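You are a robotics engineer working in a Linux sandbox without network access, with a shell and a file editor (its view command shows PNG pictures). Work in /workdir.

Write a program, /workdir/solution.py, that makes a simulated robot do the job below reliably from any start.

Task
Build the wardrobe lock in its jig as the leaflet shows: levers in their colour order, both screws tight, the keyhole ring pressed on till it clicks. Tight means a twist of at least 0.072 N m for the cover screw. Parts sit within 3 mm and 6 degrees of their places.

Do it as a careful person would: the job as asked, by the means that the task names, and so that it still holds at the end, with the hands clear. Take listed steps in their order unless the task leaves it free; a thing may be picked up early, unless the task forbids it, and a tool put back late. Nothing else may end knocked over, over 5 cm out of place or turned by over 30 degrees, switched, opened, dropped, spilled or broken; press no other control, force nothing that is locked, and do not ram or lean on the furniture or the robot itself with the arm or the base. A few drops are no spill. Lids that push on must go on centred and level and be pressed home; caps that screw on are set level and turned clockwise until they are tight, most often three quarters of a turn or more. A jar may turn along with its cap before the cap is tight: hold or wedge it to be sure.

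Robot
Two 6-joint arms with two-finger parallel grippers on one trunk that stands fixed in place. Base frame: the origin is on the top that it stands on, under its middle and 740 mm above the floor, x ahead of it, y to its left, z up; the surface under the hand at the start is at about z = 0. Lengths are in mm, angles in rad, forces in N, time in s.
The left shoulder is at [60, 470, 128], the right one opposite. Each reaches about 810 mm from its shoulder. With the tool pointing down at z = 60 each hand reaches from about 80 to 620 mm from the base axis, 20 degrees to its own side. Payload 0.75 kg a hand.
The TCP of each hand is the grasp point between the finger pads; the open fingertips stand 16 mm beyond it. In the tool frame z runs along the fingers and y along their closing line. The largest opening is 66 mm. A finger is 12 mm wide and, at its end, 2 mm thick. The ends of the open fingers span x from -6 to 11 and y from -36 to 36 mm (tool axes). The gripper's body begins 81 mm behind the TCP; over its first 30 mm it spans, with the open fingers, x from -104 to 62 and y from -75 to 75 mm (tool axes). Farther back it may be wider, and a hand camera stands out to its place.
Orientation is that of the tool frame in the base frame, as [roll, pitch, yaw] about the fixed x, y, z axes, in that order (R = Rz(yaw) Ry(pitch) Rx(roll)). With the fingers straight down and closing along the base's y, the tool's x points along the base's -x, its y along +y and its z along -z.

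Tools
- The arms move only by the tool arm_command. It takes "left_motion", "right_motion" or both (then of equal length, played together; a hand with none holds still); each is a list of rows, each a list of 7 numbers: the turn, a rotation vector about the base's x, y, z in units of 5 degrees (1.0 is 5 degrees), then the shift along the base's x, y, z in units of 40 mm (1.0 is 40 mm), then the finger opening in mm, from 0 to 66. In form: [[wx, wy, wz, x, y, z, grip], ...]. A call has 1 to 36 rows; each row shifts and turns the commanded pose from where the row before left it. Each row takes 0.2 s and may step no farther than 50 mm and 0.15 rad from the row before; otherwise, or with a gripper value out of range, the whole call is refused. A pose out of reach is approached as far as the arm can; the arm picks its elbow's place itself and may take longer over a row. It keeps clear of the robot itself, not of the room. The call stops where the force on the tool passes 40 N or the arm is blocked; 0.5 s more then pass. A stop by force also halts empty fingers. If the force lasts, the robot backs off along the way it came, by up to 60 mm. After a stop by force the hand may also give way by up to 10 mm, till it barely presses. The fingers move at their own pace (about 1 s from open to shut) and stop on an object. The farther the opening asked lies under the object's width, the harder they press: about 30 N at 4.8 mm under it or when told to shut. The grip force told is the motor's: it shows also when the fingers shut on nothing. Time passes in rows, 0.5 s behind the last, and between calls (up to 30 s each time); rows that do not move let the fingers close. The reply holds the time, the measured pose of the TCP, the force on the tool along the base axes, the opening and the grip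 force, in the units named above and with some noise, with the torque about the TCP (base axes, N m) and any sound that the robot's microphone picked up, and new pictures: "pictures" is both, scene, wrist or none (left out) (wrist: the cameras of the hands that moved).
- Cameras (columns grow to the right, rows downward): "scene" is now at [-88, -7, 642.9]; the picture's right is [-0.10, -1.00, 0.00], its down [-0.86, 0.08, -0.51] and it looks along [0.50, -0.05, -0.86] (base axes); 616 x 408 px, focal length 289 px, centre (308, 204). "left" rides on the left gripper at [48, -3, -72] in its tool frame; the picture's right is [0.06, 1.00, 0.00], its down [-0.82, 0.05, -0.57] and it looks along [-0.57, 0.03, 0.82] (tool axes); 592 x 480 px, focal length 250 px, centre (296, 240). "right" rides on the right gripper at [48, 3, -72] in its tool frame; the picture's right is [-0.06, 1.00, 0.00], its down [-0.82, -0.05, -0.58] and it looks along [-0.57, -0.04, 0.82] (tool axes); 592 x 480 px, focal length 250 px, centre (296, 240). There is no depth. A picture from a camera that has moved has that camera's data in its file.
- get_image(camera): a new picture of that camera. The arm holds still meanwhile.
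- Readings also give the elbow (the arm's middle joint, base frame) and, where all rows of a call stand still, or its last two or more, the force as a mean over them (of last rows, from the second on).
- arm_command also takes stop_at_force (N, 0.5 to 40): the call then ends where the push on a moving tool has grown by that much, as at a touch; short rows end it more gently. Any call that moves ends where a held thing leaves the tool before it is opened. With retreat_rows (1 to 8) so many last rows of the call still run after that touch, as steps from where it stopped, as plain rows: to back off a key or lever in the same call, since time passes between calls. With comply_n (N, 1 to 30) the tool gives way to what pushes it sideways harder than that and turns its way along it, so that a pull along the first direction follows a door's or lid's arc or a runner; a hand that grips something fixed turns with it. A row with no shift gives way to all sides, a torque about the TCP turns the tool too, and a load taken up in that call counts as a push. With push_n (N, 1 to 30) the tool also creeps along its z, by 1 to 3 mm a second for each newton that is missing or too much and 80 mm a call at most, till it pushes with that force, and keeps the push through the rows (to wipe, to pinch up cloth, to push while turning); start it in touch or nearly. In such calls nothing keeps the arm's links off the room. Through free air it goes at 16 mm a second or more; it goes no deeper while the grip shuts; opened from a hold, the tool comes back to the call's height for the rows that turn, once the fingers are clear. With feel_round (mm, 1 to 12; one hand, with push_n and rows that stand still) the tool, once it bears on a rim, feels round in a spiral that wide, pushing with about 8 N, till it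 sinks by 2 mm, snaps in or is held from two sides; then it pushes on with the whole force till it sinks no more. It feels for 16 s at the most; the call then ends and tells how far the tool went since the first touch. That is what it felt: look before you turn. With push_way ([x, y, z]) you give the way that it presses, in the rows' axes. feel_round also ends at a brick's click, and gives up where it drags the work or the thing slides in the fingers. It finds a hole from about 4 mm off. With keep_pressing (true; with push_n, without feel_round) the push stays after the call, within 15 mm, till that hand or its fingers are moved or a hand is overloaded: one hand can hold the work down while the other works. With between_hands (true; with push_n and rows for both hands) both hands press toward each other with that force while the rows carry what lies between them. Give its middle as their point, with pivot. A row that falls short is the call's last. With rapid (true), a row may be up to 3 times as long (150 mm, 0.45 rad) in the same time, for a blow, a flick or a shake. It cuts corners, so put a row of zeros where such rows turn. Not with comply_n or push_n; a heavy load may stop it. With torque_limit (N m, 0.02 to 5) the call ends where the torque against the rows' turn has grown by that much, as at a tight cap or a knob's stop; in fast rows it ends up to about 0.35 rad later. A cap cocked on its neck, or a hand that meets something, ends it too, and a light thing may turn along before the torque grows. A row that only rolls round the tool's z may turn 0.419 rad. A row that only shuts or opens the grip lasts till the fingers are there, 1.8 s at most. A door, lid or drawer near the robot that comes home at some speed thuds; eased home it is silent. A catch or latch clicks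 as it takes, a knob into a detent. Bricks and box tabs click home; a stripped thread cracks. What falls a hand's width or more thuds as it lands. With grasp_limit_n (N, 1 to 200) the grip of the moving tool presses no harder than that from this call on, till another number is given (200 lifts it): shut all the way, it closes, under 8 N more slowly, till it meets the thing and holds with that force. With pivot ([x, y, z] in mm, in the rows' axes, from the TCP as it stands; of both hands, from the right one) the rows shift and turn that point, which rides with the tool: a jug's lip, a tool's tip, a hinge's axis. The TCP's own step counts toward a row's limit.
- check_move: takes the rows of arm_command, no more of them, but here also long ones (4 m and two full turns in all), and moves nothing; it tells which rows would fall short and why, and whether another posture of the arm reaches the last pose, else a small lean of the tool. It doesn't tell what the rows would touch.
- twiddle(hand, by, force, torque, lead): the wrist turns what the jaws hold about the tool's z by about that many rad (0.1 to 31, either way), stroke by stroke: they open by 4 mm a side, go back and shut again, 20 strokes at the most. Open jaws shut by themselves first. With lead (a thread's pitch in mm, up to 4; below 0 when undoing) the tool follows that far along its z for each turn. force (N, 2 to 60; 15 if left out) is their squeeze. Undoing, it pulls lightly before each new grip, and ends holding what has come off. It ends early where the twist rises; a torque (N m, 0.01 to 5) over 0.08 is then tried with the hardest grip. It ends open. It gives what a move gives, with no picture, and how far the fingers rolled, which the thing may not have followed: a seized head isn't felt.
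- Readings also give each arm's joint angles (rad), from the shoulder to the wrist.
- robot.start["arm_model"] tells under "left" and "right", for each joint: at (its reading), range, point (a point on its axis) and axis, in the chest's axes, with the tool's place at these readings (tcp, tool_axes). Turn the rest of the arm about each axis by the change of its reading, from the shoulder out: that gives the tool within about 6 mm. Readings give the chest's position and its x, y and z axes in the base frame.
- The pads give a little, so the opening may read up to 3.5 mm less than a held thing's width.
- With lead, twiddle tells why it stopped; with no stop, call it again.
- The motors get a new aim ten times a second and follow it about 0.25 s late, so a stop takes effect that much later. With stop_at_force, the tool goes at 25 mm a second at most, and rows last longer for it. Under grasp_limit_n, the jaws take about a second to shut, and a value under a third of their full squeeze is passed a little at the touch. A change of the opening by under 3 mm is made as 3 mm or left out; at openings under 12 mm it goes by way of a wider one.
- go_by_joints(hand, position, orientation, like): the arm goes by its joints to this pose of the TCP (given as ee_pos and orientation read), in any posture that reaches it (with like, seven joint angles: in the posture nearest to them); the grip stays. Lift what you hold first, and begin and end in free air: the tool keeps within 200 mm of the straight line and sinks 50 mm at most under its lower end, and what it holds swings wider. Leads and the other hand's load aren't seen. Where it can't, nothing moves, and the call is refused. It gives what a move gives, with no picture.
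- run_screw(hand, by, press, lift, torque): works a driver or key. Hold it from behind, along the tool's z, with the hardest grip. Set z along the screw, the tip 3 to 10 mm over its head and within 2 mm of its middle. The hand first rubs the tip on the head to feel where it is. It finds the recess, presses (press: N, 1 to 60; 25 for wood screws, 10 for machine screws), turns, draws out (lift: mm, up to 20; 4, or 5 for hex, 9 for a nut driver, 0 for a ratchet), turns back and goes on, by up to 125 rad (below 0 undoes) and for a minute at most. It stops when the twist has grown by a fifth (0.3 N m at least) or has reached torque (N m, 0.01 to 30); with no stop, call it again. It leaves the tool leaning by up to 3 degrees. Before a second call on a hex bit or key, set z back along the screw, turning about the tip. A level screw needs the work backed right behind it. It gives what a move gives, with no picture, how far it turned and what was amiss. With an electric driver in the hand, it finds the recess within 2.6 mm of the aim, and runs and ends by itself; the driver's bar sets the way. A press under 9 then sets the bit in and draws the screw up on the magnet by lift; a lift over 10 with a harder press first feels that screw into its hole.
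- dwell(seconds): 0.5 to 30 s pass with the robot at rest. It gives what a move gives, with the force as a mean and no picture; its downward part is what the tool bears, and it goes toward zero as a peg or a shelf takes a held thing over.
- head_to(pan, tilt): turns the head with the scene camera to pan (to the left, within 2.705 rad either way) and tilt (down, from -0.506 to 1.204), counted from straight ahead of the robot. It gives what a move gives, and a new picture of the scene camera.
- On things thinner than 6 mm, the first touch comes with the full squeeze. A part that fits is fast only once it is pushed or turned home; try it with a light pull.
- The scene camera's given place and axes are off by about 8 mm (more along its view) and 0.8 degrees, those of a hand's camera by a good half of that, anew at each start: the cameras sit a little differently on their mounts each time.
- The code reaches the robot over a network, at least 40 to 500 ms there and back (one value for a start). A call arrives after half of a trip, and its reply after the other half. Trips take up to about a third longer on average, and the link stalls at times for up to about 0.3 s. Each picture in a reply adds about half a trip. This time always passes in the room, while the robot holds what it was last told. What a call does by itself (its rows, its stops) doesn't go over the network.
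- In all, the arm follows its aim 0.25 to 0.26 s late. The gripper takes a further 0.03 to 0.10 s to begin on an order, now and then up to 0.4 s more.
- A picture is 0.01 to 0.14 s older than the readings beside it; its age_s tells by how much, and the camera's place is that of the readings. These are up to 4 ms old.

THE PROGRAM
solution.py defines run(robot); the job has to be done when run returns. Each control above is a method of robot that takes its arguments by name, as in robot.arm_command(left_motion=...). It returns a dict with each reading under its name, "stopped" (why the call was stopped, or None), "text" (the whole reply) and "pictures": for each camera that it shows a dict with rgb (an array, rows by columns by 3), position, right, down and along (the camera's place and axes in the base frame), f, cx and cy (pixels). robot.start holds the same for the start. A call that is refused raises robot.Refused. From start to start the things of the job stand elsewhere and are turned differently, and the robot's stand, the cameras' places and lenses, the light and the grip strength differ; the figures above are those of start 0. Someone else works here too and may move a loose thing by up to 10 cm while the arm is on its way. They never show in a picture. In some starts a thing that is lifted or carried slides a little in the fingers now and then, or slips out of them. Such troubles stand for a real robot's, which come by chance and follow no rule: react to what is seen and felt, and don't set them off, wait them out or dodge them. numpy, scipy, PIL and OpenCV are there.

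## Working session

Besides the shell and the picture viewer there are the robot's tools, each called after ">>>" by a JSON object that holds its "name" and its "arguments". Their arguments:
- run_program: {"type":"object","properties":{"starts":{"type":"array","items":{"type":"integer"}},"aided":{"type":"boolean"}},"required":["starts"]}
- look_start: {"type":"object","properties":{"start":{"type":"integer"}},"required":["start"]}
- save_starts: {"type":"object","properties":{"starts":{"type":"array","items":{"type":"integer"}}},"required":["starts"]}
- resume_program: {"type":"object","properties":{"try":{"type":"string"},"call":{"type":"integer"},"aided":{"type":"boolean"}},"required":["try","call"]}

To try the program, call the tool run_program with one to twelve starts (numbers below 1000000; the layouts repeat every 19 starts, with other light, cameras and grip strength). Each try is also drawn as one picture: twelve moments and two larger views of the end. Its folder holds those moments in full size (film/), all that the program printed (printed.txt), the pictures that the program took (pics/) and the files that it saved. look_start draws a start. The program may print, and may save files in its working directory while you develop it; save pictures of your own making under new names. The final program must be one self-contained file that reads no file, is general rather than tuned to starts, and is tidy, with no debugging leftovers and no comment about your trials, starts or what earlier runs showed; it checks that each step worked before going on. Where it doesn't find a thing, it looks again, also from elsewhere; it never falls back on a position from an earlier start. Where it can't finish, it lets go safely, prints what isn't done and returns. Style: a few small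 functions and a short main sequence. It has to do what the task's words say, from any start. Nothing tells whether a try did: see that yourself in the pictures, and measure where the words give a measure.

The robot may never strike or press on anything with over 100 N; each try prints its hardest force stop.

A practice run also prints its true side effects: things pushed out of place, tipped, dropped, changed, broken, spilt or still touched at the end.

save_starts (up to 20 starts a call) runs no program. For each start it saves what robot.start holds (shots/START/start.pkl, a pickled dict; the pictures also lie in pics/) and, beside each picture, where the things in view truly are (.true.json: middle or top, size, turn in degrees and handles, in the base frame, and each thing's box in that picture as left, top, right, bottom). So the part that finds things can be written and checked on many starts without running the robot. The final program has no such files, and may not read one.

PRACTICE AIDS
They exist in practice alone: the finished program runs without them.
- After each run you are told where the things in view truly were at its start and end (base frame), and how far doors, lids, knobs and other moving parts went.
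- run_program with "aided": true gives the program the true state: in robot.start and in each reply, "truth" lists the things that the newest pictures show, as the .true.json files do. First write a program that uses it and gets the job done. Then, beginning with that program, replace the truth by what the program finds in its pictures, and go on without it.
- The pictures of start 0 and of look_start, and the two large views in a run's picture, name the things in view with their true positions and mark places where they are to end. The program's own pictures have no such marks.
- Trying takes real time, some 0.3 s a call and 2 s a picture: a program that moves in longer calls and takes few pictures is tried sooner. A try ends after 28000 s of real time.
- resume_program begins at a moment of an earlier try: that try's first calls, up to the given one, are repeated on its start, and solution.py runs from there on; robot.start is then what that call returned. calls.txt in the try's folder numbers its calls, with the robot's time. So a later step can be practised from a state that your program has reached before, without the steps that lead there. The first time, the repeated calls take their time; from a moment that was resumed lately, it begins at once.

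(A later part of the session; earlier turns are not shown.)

```bash
cd /workdir && cat src/70_handle.py
```

```text
# ---------------------------------------------------------------- taking and seating a part

def holding(arm, part):
    return -np.clip(0.2 * part.width, 1.3, 4) < arm.width - part.width < np.clip(0.18 * part.width, 1.3, 3.5)


def take(bench, arm, part, T, grasp):
    """Pick the part up. False if that failed and the hand is empty and clear, None if the part is not there."""
    arm.opening = part.opening
    bench.go(arm, backed(T @ grasp, 26))
    view = arm.look()
    fit = locate([view], part.shape, [T], 12, spread(4, 1, 1, 3), bench.solids())
    note(' hover', fit.score, fit.count, (fit.T - T)[:3, 3])  #D
    if fit.score < part.plain - 0.1:
        return None
    tool = fit.T @ grasp
    if arm.settle(backed(tool, 18), tolerance=0.9) and (left := arm.lower(tool, 2)) < part.depth + 0.5 + 4 * abs(tool[2, 0]):
        arm.rest_on_friction()
        arm.grip(part.width - SQUEEZE)
        note(' grip', left, arm.width, (inv(tool) @ arm.tool)[:3, 3])  #D
        if holding(arm, part) and (part is not DRIVER or (inv(tool) @ arm.tool)[2, 3] > -5):
            held = inv(arm.tool) @ fit.T
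            arm.held = shift(y=-apply(held, part.grip)[1]) @ held
            if part is DRIVER and not bench.driver_home and placing(bench, arm, part, grasp)[0] == 0:
                bench.driver_home = fit.T, arm.held
            if not (arm.lift(40) and holding(arm, part)):
                raise Slipped(arm, fit.T)
            return True
        arm.grip(part.opening)
    else: note(' blocked', (inv(tool) @ arm.tool)[:3, 3])  #D
    arm.lift(40)
    return False


def bare_spots(bench):
    """Places in the middle of the table, those that look the most like bare wood first."""
    clutter = np.ones(TABLE.shape[:2], "f4")
    for view in bench.views:
        pixels = view.project(TABLE)
        seen = open_table(bench) & (view.sample(view.free, pixels) > 0) & (norm(TABLE - view.eye, axis=2) < 450)
        clutter[seen] = np.minimum(clutter, norm(view.sample(view.contrast, pixels), axis=2))[seen]
    for _, _, (low, _, high, _) in TRAYS.slabs:
        at = apply(inv(bench.jig), TABLE)[..., :2]
        clutter[((at > low) & (at < high)).all(2)] = 1
    clutter = cv2.dilate(cv2.blur(clutter, (3, 3)), np.ones((31, 31))) + (norm(TABLE - (260, 0, 0), axis=2) / 900) ** 2
    return TABLE[::20, ::20].reshape(-1, 3)[clutter[::20, ::20].ravel().argsort()]


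def let_go(arm, opening):
    arm.held = None
    arm.rest_on_friction()
    arm.grip(opening)
    arm.lift(45)


def layings(part, held):
    """The ways to lay the held part on the table, each with a cost.

    A part may be let go aslant, to fall over the rest of the way. The last resort is to leave it as it hangs.
    """
    ways = [(part.rests[0], 0)] * (part.shape is not SCREW) + [(DOWN @ held, 80)]
    for tilt, cost in [(tilt_of(part.rests[0]) or 90, 0), (102, 35), (125, 42)] * part.round:
        ways.append((min((turn("y", tilt) @ turn("z", spin) for spin in range(0, 360, 10)), key=lambda R: (R @ inv(held))[2, 2]), cost))
    for axis, tilt in [("x", 45), ("x", 52), ("y", 55), ("y", 65), ("y", 73), ("y", 80), ("y", 86), ("y", 180)] * (part.thickness > 0 and not part.round):
        ways += [(turn(axis, sign * tilt), 0.3 * (tilt % 180)) for sign in (1, -1)]
    return [(pose(-apply(R, part.middle) * (1, 1, 0)) @ resting(part, R), cost) for R, cost in ways]


def set_down(bench, arm, part, source=None):
    """Lay the held part where it can be taken in a better way, the driver close to its source. Returns its new pose."""
    def cost(choice):
        place, extra = choice
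        strain = bench.strain(arm, place @ inv(arm.held), 55)
        strain += depth_in(bench.obstacles(), apply(place, part.shape.points))
        return strain + (extra or min((plan[0] for plan in (plans(bench, part, place, relay=25) if strain < 5 else ())), default=30))
    choices = [(pose(spot) @ turn("z", yaw) @ lying, extra) for spot in bare_spots(bench)[:4]
               for lying, extra in layings(part, arm.held) for yaw in range(0, 360, 45)]
    if part is DRIVER and not bench.driver_home:
        choices = [(shift(x, y) @ source, 0) for x, y in arc(0, 0, 33)]
    place, extra = min(choices, key=cost)
    note(' relay', cost((place, extra)), place[:3, 3], tilt_of(place))  #D
    bench.go(arm, backed(place @ inv(arm.held), 25))
    arm.lower(place @ inv(arm.held), 4)
    let_go(arm, arm.width + APPROACH + 20 * (extra > 0))
    return place


def drag(bench, part, T):
    """Draw a part that cannot be gripped where it lies into the open, under the shut fingers. Returns its new pose."""
    def cost(step):
        rubs = [depth_in(bench.obstacles(), apply(T, part.shape.points) + k * step) for k in (0.2, 0.4, 0.7, 1)]
        return sum(rubs) + min((way[0] for way in plans(bench, part, pose(step) @ T)), default=30) + norm(step) / 30
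    step = min((apply(turn("z", yaw), (far, 0, 0)) for far in (20, 45) for yaw in range(0, 360, 30)), key=cost)
    tools = [pose(apply(T, part.middle)) @ turn("z", yaw) @ turn("y", pitch) @ DOWN @ pose(-TIP) for yaw in range(0, 360, 30) for pitch in (0, 20)]
    arm, tool = min(((arm, tool) for arm in bench.arms for tool in tools), key=lambda way: bench.strain(*way)
                    + bench.strain(way[0], pose(step) @ way[1]) + depth_in(bench.obstacles(), apply(way[1], finger_points(0))))
    arm.opening = 0
    if np.isfinite(bench.strain(arm, tool)) and bench.go(arm, raised(tool, 25)) and arm.settle(raised(tool, 20), tolerance=1):
        left = arm.lower(raised(tool, -3), 12)
        arm.send(arm.rows(arm.joints(pose(step) @ arm.tool_at(arm.aim)), 10), stop_at_force=25)
        note(' dragged', left, step, (arm.tool - tool)[:3, 3])  #D
    arm.lift(45)
    return pose(step) @ T


def fetch(bench, part, last=None):
    """Pick the part up in a way that suits its use. Returns the arm."""
    failed, doubted, mistaken, relay = [], [], [], RELAY
    for _ in range(20):
        last = find(bench, part, last, mistaken)
        if not (ways := plans(bench, part, last, failed, relay)):
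            mistaken.append(last)
            continue
        cost, arm, kind, grasp = next((way for way in ways if way[1].admits(last @ way[3], way[2].opening)), ways[0])
        note(' plan', arm.hand, cost, np.degrees(np.arctan2(grasp[2, 0], -grasp[2, 2])), apply(grasp, TIP), kind.width)  #D
        if not (taken := take(bench, arm, kind, last, grasp)):
            failed.append(last @ grasp)
            if taken is None:
                (mistaken if any(norm(apply(last - T, part.middle)) < 5 for T in doubted) else doubted).append(last)
            elif len(failed) % 3 == 0:
                mistaken += [last] * (part.round and len(failed) % 6 == 0)  # what will not be moved is not the part
                last = drag(bench, part, last)
        elif placing(bench, arm, kind, inv(arm.held))[0] < relay + 2:
            return arm
        else:
            last, relay = set_down(bench, arm, part, last), relay + RELAY
    raise Unfinished(f"the {part.name} could not be picked up")


def sight_lock(bench, view, hand=()):
    """The poses of the jig and of the lock's frame in the view, the latter by the case and the cover if they are there."""
    fits = [locate([view], JIG, [bench.jig], span, spread(2, 1, 0.5, 1), bench.solids()[1:] + list(hand), keep=1) for span in (0, 5)]
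    jig = lock = max(fits, key=lambda fit: fit.merit - 0.015 * norm((fit.T - bench.jig)[:3, 3])).T
    for part, T in bench.built.items():
        if part.shape in (CASE, COVER):
            others = [solid for solid in bench.solids(jig) if solid[0] is not part.shape] + list(hand)
            T = fit_edges([view], part.shape, jig @ T, spread(0.4, 0.2, 0.15, 0.3), others, (2, 1.5, 1, 1, 0.7, 0.7)).T
            lock = T @ inv(part.seat)
    return jig, lock


def sight_held(arm, view, part):
    """Correct the part's pose in the fingers, where it may have slid or swivelled."""
    if not holding(arm, part):
        raise Slipped(arm, arm.tool @ arm.held)
    T, about = arm.tool @ arm.held, arm.tool @ pose(apply(arm.held, part.grip))
    swivel = 0.1 if part.shape in (SCREW, SLEEVE) else 1  # these are seen end on, which tells nothing of their lean and depth
    sigma = [1.5, 0.7, 0.8, *rad([1.5, 1.5, 3]) * swivel]

    def merit(fit):
        slide = to_twist(inv(about) @ fit.T @ inv(T) @ about) / [3, 0.7, 3, *rad([2, 15 * swivel, 4])]
        return fit.merit - 0.04 * norm(slide)
    fits = [fit_edges([view], part.shape, T, sigma, reaches=(reach, 2, 1.5, 1, 1, 0.7, 0.7), about=about) for reach in (2, 4)]
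    if max(fits, key=merit).score < part.plain + 0.12:
        slid = [about @ shift(x, 0, z * swivel) @ turn("y", a * swivel) @ inv(about) @ T
                for x in (-3, 0, 3) for z in (-3, 0, 3) for a in range(-24, 25, 6)]
        fits += [fit_edges([view], part.shape, guess, sigma, reaches=(2, 1.5, 1, 1, 0.7, 0.7), about=about)
                 for guess in search_edges(view, part.shape, slid, lattice(1.2, 0.6), keep=5)]
    fit = max(fits, key=merit)
    note(' held', fit.score, fit.count, tw(inv(about) @ fit.T @ inv(T) @ about), true(part))  #D
    arm.held = inv(arm.tool) @ fit.T


def line_up(bench, arm, part, seat):
    """Bring the held part just over its seat. Returns the tool's pose at the seat, or None if that failed."""
    for attempt in range(5):
        view = arm.look()
        sight_held(arm, view, part)
        goal = sight_lock(bench, view, [(part.shape, arm.tool @ arm.held)])[1] @ seat @ inv(arm.held)
        keys = apply(arm.held, part.keys)
        miss = apply(arm.tool, keys) - apply(goal, keys)
        note(' miss', miss.ravel())  #D
        if attempt and norm(miss[:, :2], axis=1).max() < part.play * (1.3 + 0.4 * attempt):
            return goal
        if not np.isfinite(bench.strain(arm, goal)):
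            return None
        arm.settle(raised(goal, part.entry + 9), keys, tolerance=part.play)
    return None


def slide_on(bench, arm, part, seat):
    """Lower the held part onto its pins, as far as the fingers have room. True once it is on."""
    for aside in (0, -0.7, 0.7, -1.3, 1.3):
        if (goal := line_up(bench, arm, part, shift(y=aside) @ seat)) is None:
            break
        short = clash(goal, part, bench.solids(), RELEASE)
        left = arm.lower(raised(goal, short), part.entry - short, search=True)
        astray = norm(apply((arm.tool - goal) @ arm.held, part.keys)[:, :2], axis=1).max()
        note(' lower', short, left, [astray])  #D
        if astray < 3 and left < (8 if part.shape is BOLT else min(3, 0.3 * part.entry)):
            return True
        arm.lift(20)
    return False


def draw_across(arm, level, hole, way):
    """Draw the held screw's tip to and fro over the cover, on which it stands at the tool's height level.

    It falls in two steps: through the cover, which it may drag along, then into the case. Returns how many it fell.
    """
    tip, depth = arm.held[:3, 3], 0
    for sweep in range(8):
        before, depth = depth, level - arm.bear(2.5, tip)
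        note('  part way', (apply(arm.tool, tip) - hole) @ np.array([unit(arm.tool[:3, 2] * (1, 1, 0)), way]).T, depth)  #D
        if depth > np.clip(before + 1.3, 3.3, 4.2):
            return 2
        if sweep > (6 if depth > 1.2 else 2):
            return int(depth > 1.2)
        along = (apply(arm.tool, tip) - hole) @ way
        arm.scrape(-(along + np.copysign(1.2 if depth > 1.2 else 2, along)) * way, tip)


def feel_in(bench, arm, screw, seat):
    """Seek the screw's hole on tracks along the closing line, the way in which it cannot swivel. True once it is in.

    A tip that bears on the cover creeps away from the wrist, so the tracks begin on the wrist's side of the hole.
    """
    if (goal := line_up(bench, arm, screw, seat)) is None:
        return False
    way, levels = unit(goal[:3, 1] * (1, 1, 0)), []
    ahead = np.cross(way, (0, 0, np.copysign(1, -goal[2, 0])))
    for track in (-2.4, -1, -3.8, 0.3, -1.7, -5):
        start = pose(track * ahead - 2.6 * way) @ goal
        arm.settle(raised(start, screw.entry + 7), [arm.held[:3, 3]], tolerance=0.5, rise=20)
        levels.append(max(arm.touch(goal[2, 3] - 1), goal[2, 3] + 3.5))
        note('  touch', track, arm.tool[2, 3] - goal[2, 3])  #D
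        if (steps := draw_across(arm, np.median(levels), (goal @ arm.held)[:3, 3], way)) == 2:
            return True
        arm.lift(12)
        if steps:
            break
    return False


def put(bench, arm, part):
    """Carry the held part to its seat and set it in. False if it would not go in."""
    tool = placing(bench, arm, part, inv(arm.held))[1]
    seat = part.seat @ turn("z", yaw_of(inv(bench.jig) @ tool @ arm.held) * part.round)
    bench.go(arm, raised(tool, part.entry + 14))
    return (feel_in if part.shape is SCREW else slide_on)(bench, arm, part, seat)


def sight_seat(bench, view, part, seat):
    """The part's pose in the jig's frame if the view shows it on the seat, else None."""
    jig, lock = sight_lock(bench, view)
    seat, solids = lock @ seat, bench.solids(jig)
    fit = locate([view], part.shape, [seat], 1, spread(0.7, 2, 2, 3), solids, np.arange(0, part.entry + 2, 1.5))
    keys = [part.middle] if part.round else part.keys
    off = norm(np.cross(apply(fit.T - seat, keys), unit(apply(seat, keys) - view.eye)), axis=1).max()
    askew = max(tilt_of(inv(seat) @ fit.T), abs(yaw_of(inv(seat) @ fit.T)) * (not part.round))
    sure = judge([view], part, fit).belief if "lever" in part.name else fit.score + 0.1 * part.round
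    hollow = part.shape is COVER and shows_through(view, COVER, fit.T, solids)
    note('seated', sure, 'off', off, 'askew', askew, hollow, true(part))  #D
    return inv(jig) @ fit.T if sure > 0.55 and off < part.leeway and askew < 5.5 and not hollow else None


def sight_screw(bench, views, screw, seat):
    """The seat if two or more views together show the screw's head there, else None."""
    views = [copy(view) for view in views]
    for view in views:
        view.camera = bench.jig @ inv(sight_lock(bench, view)[1]) @ view.camera

    def off(fit):
        return norm(apply(inv(bench.jig) @ fit.T - seat, screw.grip))
    fit = max((locate(views, SCREW, [bench.jig @ seat], span, spread(1, 2, 2, 3), bench.solids(), 1.5 * np.arange(-span, span + 1), keep=5)
               for span in (1, 4)), key=lambda fit: fit.score - 0.015 * off(fit))
    note('seated', len(views), fit.score, [off(fit)], true(screw))  #D
    return seat if len(views) > 1 and fit.score > 0.41 and off(fit) < screw.leeway else None


def seated(bench, arm, part, seat=None):
    """Look at the lock from aslant, in doubt from more sides. If the part is in place, note it as built."""
    seat, small, views = part.seat if seat is None else seat, part.shape is SCREW, []
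    middle = apply(bench.jig, apply(seat, part.middle) if small else (0, 0, 15))
    choices = [(cost, T, unit(apply(T, arm.mount[:3, 3]) - middle)) for cost, T in bench.viewpoints(arm, middle, 140 if small else 165)]
    costs = np.array([cost + 12 * abs(ray[2] - 0.88) + 0.2 * norm(arm.joints(T) - arm.aim) + 2 * abs(T[:3, 1] @ bench.jig[:3, 1])
                      for cost, T, ray in choices])
    bench.built.pop(part, None)
    for _ in range(2 + small):
        _, T, way = choices[costs.argmin()]
        views.insert(0, bench.view_from(arm, T))
        place = sight_screw(bench, views, part, seat) if small else sight_seat(bench, views[0], part, seat)
        if place is not None:
            bench.built[part], bench.lock_views = place if part.shape in (CASE, COVER) else seat, views[:1]
            return True
        costs += [4 * ray @ way for _, _, ray in choices]
    return False


def install(bench, part, last=None):
    """Put the part in its place and see that it sits there."""
    for _ in range(9):
        try:
            arm = fetch(bench, part, last)
            arm.tried.append(part.name)
            if not put(bench, arm, part):
                last = set_down(bench, arm, part)
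                for cover in [other for other in bench.built if other.shape is COVER and part.shape is SCREW]:
                    secure(bench, cover, square)
                continue
            last = arm.tool @ arm.held
        except Slipped as slip:
            arm, last = slip.args
        let_go(arm, part.width + RELEASE)
        if norm((last - bench.jig @ part.seat)[:2, 3]) < 15 and seated(bench, arm, part):
            checkpoint(bench, part.name)  #D
            return
    raise Unfinished(f"the {part.name} could not be seated")
```

```bash
cd /workdir && cat src/80_driver.py src/85_fasten.py src/90_main.py
```

```text
# ---------------------------------------------------------------- the screwdriver

UPRIGHT = 5.5  # the degrees by which the driver may lean in the fingers when it turns a screw


def pitch_of(held):
    """The angle between the held driver and the tool's axis."""
    return np.degrees(np.arctan2(held[0, 2], -held[2, 2]))


def stance(aside, lean, pitch):
    """The tool's pose about the driver's tip, from the driver's lean to the side and backward and the grasp's pitch."""
    return turn("x", aside) @ turn("y", -lean) @ grasp_pose(DRIVER, 0, pitch)


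def swing(bench, arm, corner, start, end):
    """Set the driver's tip in the corner and go from one stance to another, so that the driver swivels between the loosened pads."""
    poses = [corner @ stance(*angles) for angles in np.linspace(start, end, 9)]
    behind = pose(-10 * corner[:3, 0]) @ poses[0]
    bench.go(arm, raised(behind, 30))
    arm.settle(behind, tolerance=2)
    arm.send(sum((arm.rows(arm.joints(T), 4) for T in poses), []), grasp_limit_n=12)
    note('  swung', tw(inv(poses[-1]) @ arm.tool), arm.width)  #D
    arm.send(arm.rest(5), grasp_limit_n=200)


def sight_driver(arm):
    """Correct the driver's pose in the fingers."""
    about, T = arm.tool @ pose(apply(arm.held, DRIVER.grip)), arm.tool @ arm.held
    if not holding(arm, DRIVER):
        raise Slipped(arm, T)
    view = arm.look()
    for swivels in (range(-8, 9, 2), range(-120, 121, 3)):
        slid = [about @ shift(x, 0, z) @ turn("y", a) @ turn("x", b) @ inv(about) @ T
                for x in (-6, -3, 0, 3) for z in (-4, 0, 4) for a in swivels for b in (-2, 0, 2)]
        fit = locate([view], SCREWDRIVER, slid, 1.5, spread(1.5, 1.5, 3, 3), keep=6)
        if fit.score > DRIVER.plain:
            break
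    arm.held = inv(arm.tool) @ fit.T
    note(' driver', fit.score, fit.count, arm.held[:3, 3], apply(arm.held, DRIVER.grip))  #D


def stand_driver(bench, arm):
    """Swivel the held driver against the case's wall until it stands along the tool's axis. False if it will not."""
    for _ in range(4):
        if abs(pitch := pitch_of(arm.held)) > UPRIGHT:
            swing(bench, arm, bench.jig @ DRIVER.seat, (0, np.clip(pitch - 38, 10, 57), pitch), (0, 0, -5))
            arm.send(arm.rows(arm.joints(pose(12 * bench.jig[:3, 0]) @ raised(arm.tool, 4)), 2))
            arm.held = shift(-3, 0, -2) @ inv(grasp_pose(DRIVER, 0, 0))
            arm.lift(45)
            sight_driver(arm)
    return abs(pitch_of(arm.held)) <= UPRIGHT


def return_driver(bench, arm):
    """Lay the driver down where it was at first. Returns its pose."""
    home, first = bench.driver_home
    aside, pitch = np.degrees(np.arcsin((home @ inv(first))[2, 1])), pitch_of(arm.held)
    corner = shift(*home[:2, 3], 3) @ turn("z", np.degrees(np.arctan2(-home[1, 2], -home[0, 2])))

    def ease(start):
        return min(45, bench.room(arm, arm.above(corner @ stance(*start), 62))) - abs(start[0] - aside) / 10
    start = max(((a, max(20, pitch - 20), pitch) for a in range(-24, 25, 12)), key=ease)
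    swing(bench, arm, corner, start, (aside, 85, pitch_of(first)))
    let_go(arm, DRIVER.opening)
    return home


# ---------------------------------------------------------------- turning and pressing

TRAVEL = 5.0  # of a screw, from where its thread takes until it is down
WOUND = -2.75  # the last joint's angle, counted clockwise, at which a stroke begins
FIRM = 0.18  # N m at the wrist: what the screws need, the wrist's own friction and a margin


def over(arm, tip, point, roll):
    """The tool's pose with the tip on the point, the wrist as straight above it as the arm allows, and the last joint at roll."""
    wrist = shift(z=-arm.chain.hand)
    reach = apply(inv(wrist), tip)
    across = np.cross(unit((point - arm.chain.shoulder) * (1, 1, 0)), (0, 0, 1))
    for lean in range(9):
        T = pose(point) @ turn(across, lean) @ DOWN @ shift(z=-norm(reach)) @ inv(wrist)
        if within_reach(arm.above(T, 12)):
            break
    T = arm.tool_at(np.r_[arm.joints(T)[:5], roll * arm.chain.sense])
    return T @ wrist @ from_twist(np.r_[0, 0, 0, np.cross(unit(reach), (0, 0, 1))]) @ inv(wrist)


def hover(bench, tip, place, opening, roll):
    """Bring the handier arm's open fingers over a place in the lock. Returns the arm and its tool's pose there."""
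    point = apply(bench.jig, place)
    arm = min(bench.arms, key=lambda arm: bench.strain(arm, over(arm, tip, point, roll)) + norm(arm.chain.shoulder - point) / 100)
    arm.opening = opening
    bench.go(arm, raised(over(arm, tip, point, roll), 30))
    return arm, over(arm, tip, apply(sight_lock(bench, arm.look())[1], place), roll)


def square(bench, cover):
    """Line the cover up with the case by closing the fingers across both, at the end that its pins leave loose.

    False if it is not in place then.
    """
    grasp = [shift(-33, 0, RIM) @ turn("z", yaw) @ turn("y", pitch) @ DOWN @ pose((0, 0, 3) - TIP)
             for pitch in (0, -10, 10, -20, 20) for yaw in (0, 180)]
    arm, grasp = min(((arm, T) for arm in bench.arms for T in grasp), key=lambda way: bench.strain(way[0], bench.jig @ way[1]) + 9 * way[1][2, 0] ** 2)
    arm.opening = OPEN
    bench.go(arm, raised(bench.jig @ grasp, 30))
    T = bench.solids(sight_lock(bench, arm.look())[0])[1][1] @ grasp
    arm.settle(raised(T, 14))
    left = arm.lower(T, 3)
    arm.rest_on_friction()
    arm.grip(0)
    note(' square', left, arm.width, tw(inv(T) @ arm.tool))  #D
    let_go(arm, OPEN)
    return seated(bench, arm, cover)


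def run_down(bench, screw):
    """Turn the screw down with the fingers until it bears on the cover. False if it is not in its hole then."""
    pinch, pinched = np.array([0.5, 0, 16]), 0
    arm, T = hover(bench, pinch, (*screw.seat[:2, 3], RIM + 3), 18, WOUND)
    for _ in range(2):
        arm.restate()
        arm.settle(raised(T, 14), [pinch], tolerance=0.8)
        arm.lower(T, 2)
        arm.rest_on_friction()
        for opening, end in [(0, -WOUND), (18, WOUND)] * 4:
            arm.grip(opening)
            pinched += holding(arm, screw)
            arm.roll(end - arm.aim[5] * arm.chain.sense, rapid=True)
            if not opening: note('  spun', arm.width, apply(arm.tool, pinch) - apply(T, pinch), np.degrees(arm.read[5]), arm.twist)  #D
        arm.lift(20)
    bench.built[screw] = shift(z=-TRAVEL) @ screw.seat
    return pinched > 6 or seated(bench, arm, screw, bench.built[screw])


def aim_driver(bench, arm, screw, scatter):
    """Bring the driver's tip just over the screw. Returns the tool's pose on the screw.

    The tip creeps outward as it bears, so it is aimed a little toward the shoulder, and at random by scatter.
    """
    inward = unit(apply(inv(bench.jig @ screw.seat), arm.chain.shoulder)[:2])
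    place = apply(screw.seat, (*bench.dice.normal(0.7 * inward, scatter), 12 - TRAVEL))
    T = over(arm, arm.held[:3, 3], apply(bench.jig, place), WOUND)
    arm.restate()
    for height, tolerance in ((18, 2), (10, 0.6), (10, 0.6)):
        arm.settle(arm.tool_at(arm.above(T, height)), [arm.held[:3, 3]], tolerance)
        sight_driver(arm)
        head = apply(sight_lock(bench, arm.view(), [(SCREWDRIVER, arm.tool @ arm.held)])[1], place)
        T = over(arm, arm.held[:3, 3], head, WOUND)
        landing = arm.tool_at(arm.above(arm.tool, (T - arm.tool)[2, 3])) @ arm.held
        note(' tip', landing[:3, 3] - head)  #D
        if tolerance < 1 and norm(landing[:3, 3] - head) < 1.1:
            break
    return T


def stroke(arm, tip, T):
    """Bear on the screw with the driver's tip and turn step by step. True once the screw is tight."""
    arm.lower(T)
    start = apply(arm.tool, tip)
    for _ in range(13):
        before = arm.twist
        arm.roll(0.2, tip)
        note('  rolled', apply(arm.tool, tip) - apply(T, tip), arm.twist)  #D
        if (before + arm.twist) / 2 > FIRM:
            return True
        if norm((apply(arm.tool, tip) - start)[:2]) > 6:
            break
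    return False


def draw_out(arm, tip):
    """Take all load off the driver's tip, so that it does not stick in the screw, and lift it."""
    arm.send(arm.rows(arm.read))
    arm.roll(-0.06, tip)
    for height in (5, 25):
        arm.send(arm.rows(arm.read))
        arm.lift(height)


def drive(bench, arm, loose):
    """Tighten the loose screws with the held driver, striking each off the list once it is tight."""
    for attempt in range(10):
        if not (loose and stand_driver(bench, arm)):
            return
        T = aim_driver(bench, arm, loose[0], 0.13 * (attempt + 1))
        loose[:] = loose[1:] + loose[:1] * (not stroke(arm, arm.held[:3, 3], T))
        draw_out(arm, arm.held[:3, 3])
        arm.look(); note(' stroke', len(loose), screws())  #D


def tighten(bench, cover):
    """Tighten the cover's screws with the driver and see the driver back in its place. False if the lock is not in its jig then."""
    loose, last = [part for part in bench.built if part.shape is SCREW], None
    for _ in range(6):
        try:
            arm = fetch(bench, DRIVER, last)
            drive(bench, arm, loose)
            home = return_driver(bench, arm)
            last = find(bench, DRIVER, home)
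            if not seated(bench, arm, cover):
                return False
            if not loose and norm(apply(last - home, (0, 0, 100))) < 16 and last[:3, 2] @ home[:3, 2] > 0.95:
                return True
        except Slipped as slip:
            arm, last = slip.args
            let_go(arm, OPEN)
    raise Unfinished(f"the {loose[0].name} is not tight" if loose else "the screwdriver is not back in its place")


def press_home(bench, ring):
    """Press on the ring's top with the fingertips until it clicks. False if it is not in place then."""
    for force in (20, 30, 30, 30):
        arm, T = hover(bench, TIP, apply(ring.seat, (0, 0, 8)), 13.5, 0)
        arm.settle(raised(T, 14), tolerance=0.7)
        arm.lower(raised(T, 1))
        arm.send(arm.rest(20), push_n=force, push_way=[0, 0, -1])
        note('  pressed', force, tw(inv(T) @ arm.tool), arm.reply[arm.hand + '_contact_force'], arm.width)  #D
        arm.aim = arm.read
        arm.lift(45)
        if not seated(bench, arm, ring):
            return False
        if any(arm.clicked for arm in bench.arms):
            return True
    raise Unfinished("the keyhole ring did not click")


# ---------------------------------------------------------------- the job

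def secure(bench, part, work):
    """Do the work that fixes a seated part, and seat the part anew if that unseats it."""
    for _ in range(3):
        if work(bench, part):
            checkpoint(bench, part.name + ' secured')  #D
            return
        install(bench, part, bench.jig @ part.seat)
    raise Unfinished(f"the {part.name} does not stay in place")


def build(bench, parts):
    *works, cover, first, second, ring = parts
    bench.clear()
    calibrate(bench)
    survey(bench)
    checkpoint(bench, 'survey')  #D
    for part in (*works, cover):
        install(bench, part)
    survey(bench)
    for screw in (first, second):
        secure(bench, cover, square)
        install(bench, screw)
    for screw in (first, second):
        secure(bench, screw, run_down)
    secure(bench, cover, tighten)
    checkpoint(bench, 'tight')  #D
    for arm in bench.arms:
        arm.clicked = False
    install(bench, ring)
    secure(bench, ring, press_home)


def run(robot):
    bench, parts = Bench(robot), list_parts()
    LOG['bench'] = bench  #D
    try:
        build(bench, parts)
        print("Done: the lock is built, both screws are tight and the keyhole ring has clicked.")
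    except (Unfinished, robot.Refused) as problem:
        missing = [part.name for part in parts if part not in bench.built]
        print(f"Not done: {problem}. Parts that are not in the lock: {', '.join(missing) or 'none'}.")
        for arm in bench.arms:
            if arm.held is not None:
                arm.held = None
                arm.lower(shift(z=TIP[2] + 3))
                let_go(arm, arm.width + APPROACH)
    bench.clear()
```

```bash
cd /workdir && cp -r src src_ctx15 && grep -nv '#D$' src/*.py | awk -F: '{l=$0; sub(/^[^:]*:[^:]*:/,"",l); if (length(l)>120) print $1":"$2" ("length(l)")"}' | awk '{print}' | wc -l; grep -nv '#D$' src/*.py | awk -F: '{l=$0; sub(/^[^:]*:[^:]*:/,"",l); if (length(l)>120) print $0}'; cat sub.py
```

```text
66
src/25_parts.py:50:    return Shape([(0, LEAF, outline, window, arc(0, 0, 3.3))], (), [[(-20.9, -10, LEAF), (-20.9, 10, LEAF)]], 1.2, False)
src/25_parts.py:59:TRAYS = Shape([(-12, 0, box(-345, -135, -55, 136)), (-12, -2, box(-114, 114, 100, 150)), (-12, 0, box(135, 286, -60, 175)),
src/25_parts.py:61:              + [(0, 10, box(x - 25, x + 25, y - 5.5, y + 5.5)) for x in (-286, -186) for y in (-20, 40, 100)], cell=0.5)
src/25_parts.py:64:RING = Shape(lathes=[(0, 0, 6.1, [(10.9, 0), (10.9, 6.8), (9.9, 8)])], lines=[loop(arc(0, 0, 10.9), 6.8), loop(arc(0, 0, 6.1), 0)])
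src/25_parts.py:68:                   + [(z, r, 0.08) for z, r in ((100.4, 7.4), (103.4, 11.55), (108.4, 12.4), (115, 11.6), (124.7, 11.75),
src/25_parts.py:69:                                                (142, 14.3), (165, 15.1), (186.5, 15.3), (196, 14), (201.5, 9.1), (204, 1))],
src/27_catalog.py:40:          ("purple", 14, (-0.54, -0.76, -0.05)), ("green", 17, (-0.39, 0.58, -0.15)), ("black", 15, (-0.34, -0.13, -0.4))]
src/27_catalog.py:67:        parts.append(Part(colour + " lever", lever_shape(belly), shift(*PIVOT, z), 29 - z, [(0, 0, 0)], (-5, 0, 1.2), 3, 19,
src/27_catalog.py:68:                          paint, dots([-51], (-6, 0, 6), 2) + dots((-44, -36, -28), (-8, 8.3), 2), (34, 24), (0, 12, 22),
src/27_catalog.py:97:    return replace(part, rests=[resting(part, R) for R in turns], levels=(2, 13, 24, 35) if on_jig else (0, 13), leans=PROPPED, fallen=True)
src/27_catalog.py:104:    return [part, replace(part, width=part.thickness, round=False, holds=dots((-3, 3), [0], 0) if part.round else part.holds[:1],
src/30_view.py:29:        r, g, b = np.moveaxis(np.log(cv2.GaussianBlur(self.rgb.astype("f4"), (0, 0), 0.8) + 0.06 * self.level + 1), 2, 0)
src/32_search.py:10:        u, v = ((w / z * view.f + float(c) + 0.5).astype("i4").clip(0, n - 1) for w, c, n in zip((x, y), view.centre, field.shape[::-1]))
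src/35_fingers.py:20:        lines += [[tip[0] + (tip[0] - root[0]) * k for k in (-0.04, -1.3)], [root[3], tip[3] + (root[3] - tip[3]) * 0.04]]
src/45_arm.py:81:        return [np.r_[to_twist(b @ inv(a))[3:] / rad(5), (b - a)[:3, 3] / 40, self.opening].tolist() for a, b in zip(poses, poses[1:])]
src/45_arm.py:100:            self.clicked |= any("heard" in line and ("snap" in line or "click" in line) for line in self.reply["text"].split("\n"))
src/45_arm.py:112:        rows = [row[:6] + [opening] for row in self.steps([self.chain.tool(q) for q in [self.aim, *map(self.joints, way)]])]
src/45_arm.py:130:        """The joint angles that hold the tool z above T. With a long tool the arm is too stretched for any joint but the shoulder to do that."""
src/45_arm.py:183:        """Go down in small steps, to the height floor at most, until the hand bears lightly on something. Returns its height."""
src/45_arm.py:209:        """Let the point (in the tool's frame) bear down with that force until it sinks no more. Returns the tool's height."""
src/50_bench.py:52:        table = np.where(np.r_[BODY[:, 2] < -60, [True] * 4], np.minimum(lock, z - np.where(x < self.jig[0, 3] - 70, 11, 22)), 1e3)
src/55_calibrate.py:28:    sigma = np.r_[spread(30, 0.3, 0.05, 8), np.tile(np.r_[0.015, 0.012, 0.012, [0.04] * 3, spread(0.3, 0.3, 0.2, 0.2)], 2)]
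src/55_calibrate.py:46:    fit = locate([view], JIG, [bench.jig @ turn("z", a) for a in (-2, 0, 2)], 16, spread(8, 8, 3, 3), heights=(-6, 0, 6))
src/55_calibrate.py:90:    spots = spots[bench.before_leaflets(spots) & (norm(spots, axis=1) > 70) & (norm(spots - bench.arms[0].chain.shoulder, axis=1) > 190)]
src/60_find.py:23:        outside = norm((np.abs(apply(turn("z", -yaw), cells))[..., :2] + 3 - np.array(part.size) / 2).clip(0), axis=2) - 3
src/60_find.py:25:        scores.append(cv2.filter2D(like, -1, patch / patch.sum()) * (1 - 0.8 * cv2.filter2D(other.astype("f4"), -1, band / band.sum())) ** 2)
src/60_find.py:31:    return sorted(zip(score[peaks], spots[peaks], np.argmax(scores, 0)[peaks] * 180 / len(scores)), key=lambda spot: -spot[0])
src/60_find.py:55:        return min(1.15, sum(specks[-2:]) / 0.48) * (norm((apply(T, part.middle) - pins) / (6, 6, 15), axis=1) > 1).all()
src/60_find.py:67:                fit.belief = max(fit.belief, fit.score * min(1, paint / 0.35, fit.count / 40) ** 0.5 * np.mean(shown) ** 0.2)
src/60_find.py:76:    span = 40 if large and part.fallen else 4 + 0.2 * part.size[0] + 8 * (part.fallen or part.shape in (BARREL, SLEEVE, RING))
src/60_find.py:89:            other = locate(views, part.shape, [fit.T @ about @ lean @ inv(about) for lean in part.leans], 5, sigma, (), (-4, 0, 4), 4)
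src/60_find.py:96:    return max(map(leant, sorted(fits, key=lambda fit: -fit.merit)[:1 + 4 * part.fallen]), key=lambda fit: fit.belief * fit.merit)
src/60_find.py:101:    spots = sorted(((*spot, view) for view in views for spot in painted_spots(view, part, allowed)), key=lambda s: -s[0])
src/60_find.py:129:    for view, enough in zip(views, [part.plain] if part.fallen else [part.plain + 0.18, part.plain]):  # glare may hide the paint in one
src/60_find.py:168:                fit = inspect(bench, [*views, view] if before in earlier else [view, *views], fallen(place), place, allowed)
src/60_find.py:174:    """Fits of the part: where it last was or where the survey shows it, then, ever less demanding, where new surveys do."""
src/60_find.py:184:        for guess in candidates(part, survey(bench, 330 - 30 * attempt) if attempt else bench.views, allowed, 45 + 50 * attempt):
src/60_find.py:202:            return fit.T @ turn("z", np.degrees(np.arctan2(-fit.T[2, 0], fit.T[2, 1])) * (part.round and 30 < tilt_of(fit.T) < 150))
src/65_plan.py:15:                for z, best, bonus in ((0, 79, 0), (-30, 95, -RELAY / 2)) for roll in (0, -12, 12, -24, 24) for pitch in (-8, 0, 8, 16)]
src/65_plan.py:19:        return [(T, 20 * (T[2, 2] - 0.67 if part.round or T[0, 2] * (apply(T, TIP) - part.shape.points.mean(0))[0] < -5 else 0.4)) for T in ways]
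src/65_plan.py:21:        return [(pose(aside) @ grasp_pose(part, yaw, pitch), (pitch / 25) ** 2 + any(aside) + 1.5 * (yaw > 0) * ("lever" in part.name))
src/65_plan.py:22:                for aside in [(0, 0, 0), *part.holds] for yaw in (0, 180) for pitch in (0, -8, 8, -16, 16, -24, 24, -32, 32)]
src/65_plan.py:24:        return [(grasp_pose(part, yaw, pitch), (pitch / 25) ** 2) for yaw in range(0, 360, 15) for pitch in (0, -10, 10, -20, 20, -30, 30)]
src/65_plan.py:26:    return [(grasp_pose(part, up + roll + 180 * (side < 0), side * pitch), (roll / 20) ** 2 + min(4, ((pitch - 42) / 15) ** 2) + 0.8 * (side < 0))
src/65_plan.py:69:            cost += sum(2 * np.exp(-norm(to_twist(inv(other) @ T @ grasp) / spread(30, 30, 15, 15)) ** 2) for other in failed)
src/65_plan.py:71:                short = np.mean([clash(T @ grasp @ shift(x, aside), kind, bench.obstacles(), APPROACH) for x in (-2, 2)])
src/65_plan.py:72:                found.append((cost + 0.5 * abs(aside) + 0.4 * short + (short / 3.3) ** 2, arm, kind, grasp @ shift(y=aside)))
src/70_handle.py:19:    if arm.settle(backed(tool, 18), tolerance=0.9) and (left := arm.lower(tool, 2)) < part.depth + 0.5 + 4 * abs(tool[2, 0]):
src/70_handle.py:65:        ways.append((min((turn("y", tilt) @ turn("z", spin) for spin in range(0, 360, 10)), key=lambda R: (R @ inv(held))[2, 2]), cost))
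src/70_handle.py:66:    for axis, tilt in [("x", 45), ("x", 52), ("y", 55), ("y", 65), ("y", 73), ("y", 80), ("y", 86), ("y", 180)] * (part.thickness > 0 and not part.round):
src/70_handle.py:77:        return strain + (extra or min((plan[0] for plan in (plans(bench, part, place, relay=25) if strain < 5 else ())), default=30))
src/70_handle.py:96:    tools = [pose(apply(T, part.middle)) @ turn("z", yaw) @ turn("y", pitch) @ DOWN @ pose(-TIP) for yaw in range(0, 360, 30) for pitch in (0, 20)]
src/70_handle.py:98:                    + bench.strain(way[0], pose(step) @ way[1]) + depth_in(bench.obstacles(), apply(way[1], finger_points(0))))
src/70_handle.py:100:    if np.isfinite(bench.strain(arm, tool)) and bench.go(arm, raised(tool, 25)) and arm.settle(raised(tool, 20), tolerance=1):
src/70_handle.py:133:    """The poses of the jig and of the lock's frame in the view, the latter by the case and the cover if they are there."""
src/70_handle.py:134:    fits = [locate([view], JIG, [bench.jig], span, spread(2, 1, 0.5, 1), bench.solids()[1:] + list(hand), keep=1) for span in (0, 5)]
src/70_handle.py:149:    swivel = 0.1 if part.shape in (SCREW, SLEEVE) else 1  # these are seen end on, which tells nothing of their lean and depth
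src/70_handle.py:155:    fits = [fit_edges([view], part.shape, T, sigma, reaches=(reach, 2, 1.5, 1, 1, 0.7, 0.7), about=about) for reach in (2, 4)]
src/70_handle.py:267:    fit = max((locate(views, SCREW, [bench.jig @ seat], span, spread(1, 2, 2, 3), bench.solids(), 1.5 * np.arange(-span, span + 1), keep=5)
src/70_handle.py:277:    choices = [(cost, T, unit(apply(T, arm.mount[:3, 3]) - middle)) for cost, T in bench.viewpoints(arm, middle, 140 if small else 165)]
src/70_handle.py:278:    costs = np.array([cost + 12 * abs(ray[2] - 0.88) + 0.2 * norm(arm.joints(T) - arm.aim) + 2 * abs(T[:3, 1] @ bench.jig[:3, 1])
src/80_driver.py:19:    """Set the driver's tip in the corner and go from one stance to another, so that the driver swivels between the loosened pads."""
src/85_fasten.py:11:    """The tool's pose with the tip on the point, the wrist as straight above it as the arm allows, and the last joint at roll."""
src/85_fasten.py:26:    arm = min(bench.arms, key=lambda arm: bench.strain(arm, over(arm, tip, point, roll)) + norm(arm.chain.shoulder - point) / 100)
src/85_fasten.py:39:    arm, grasp = min(((arm, T) for arm in bench.arms for T in grasp), key=lambda way: bench.strain(way[0], bench.jig @ way[1]) + 9 * way[1][2, 0] ** 2)
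src/85_fasten.py:128:    """Tighten the cover's screws with the driver and see the driver back in its place. False if the lock is not in its jig then."""
def sub(f,a,b,n=1):
    f='/workdir/'+f
    s=open(f).read(); assert a in s,(f,a); open(f,'w').write(s.replace(a,b,n))
```

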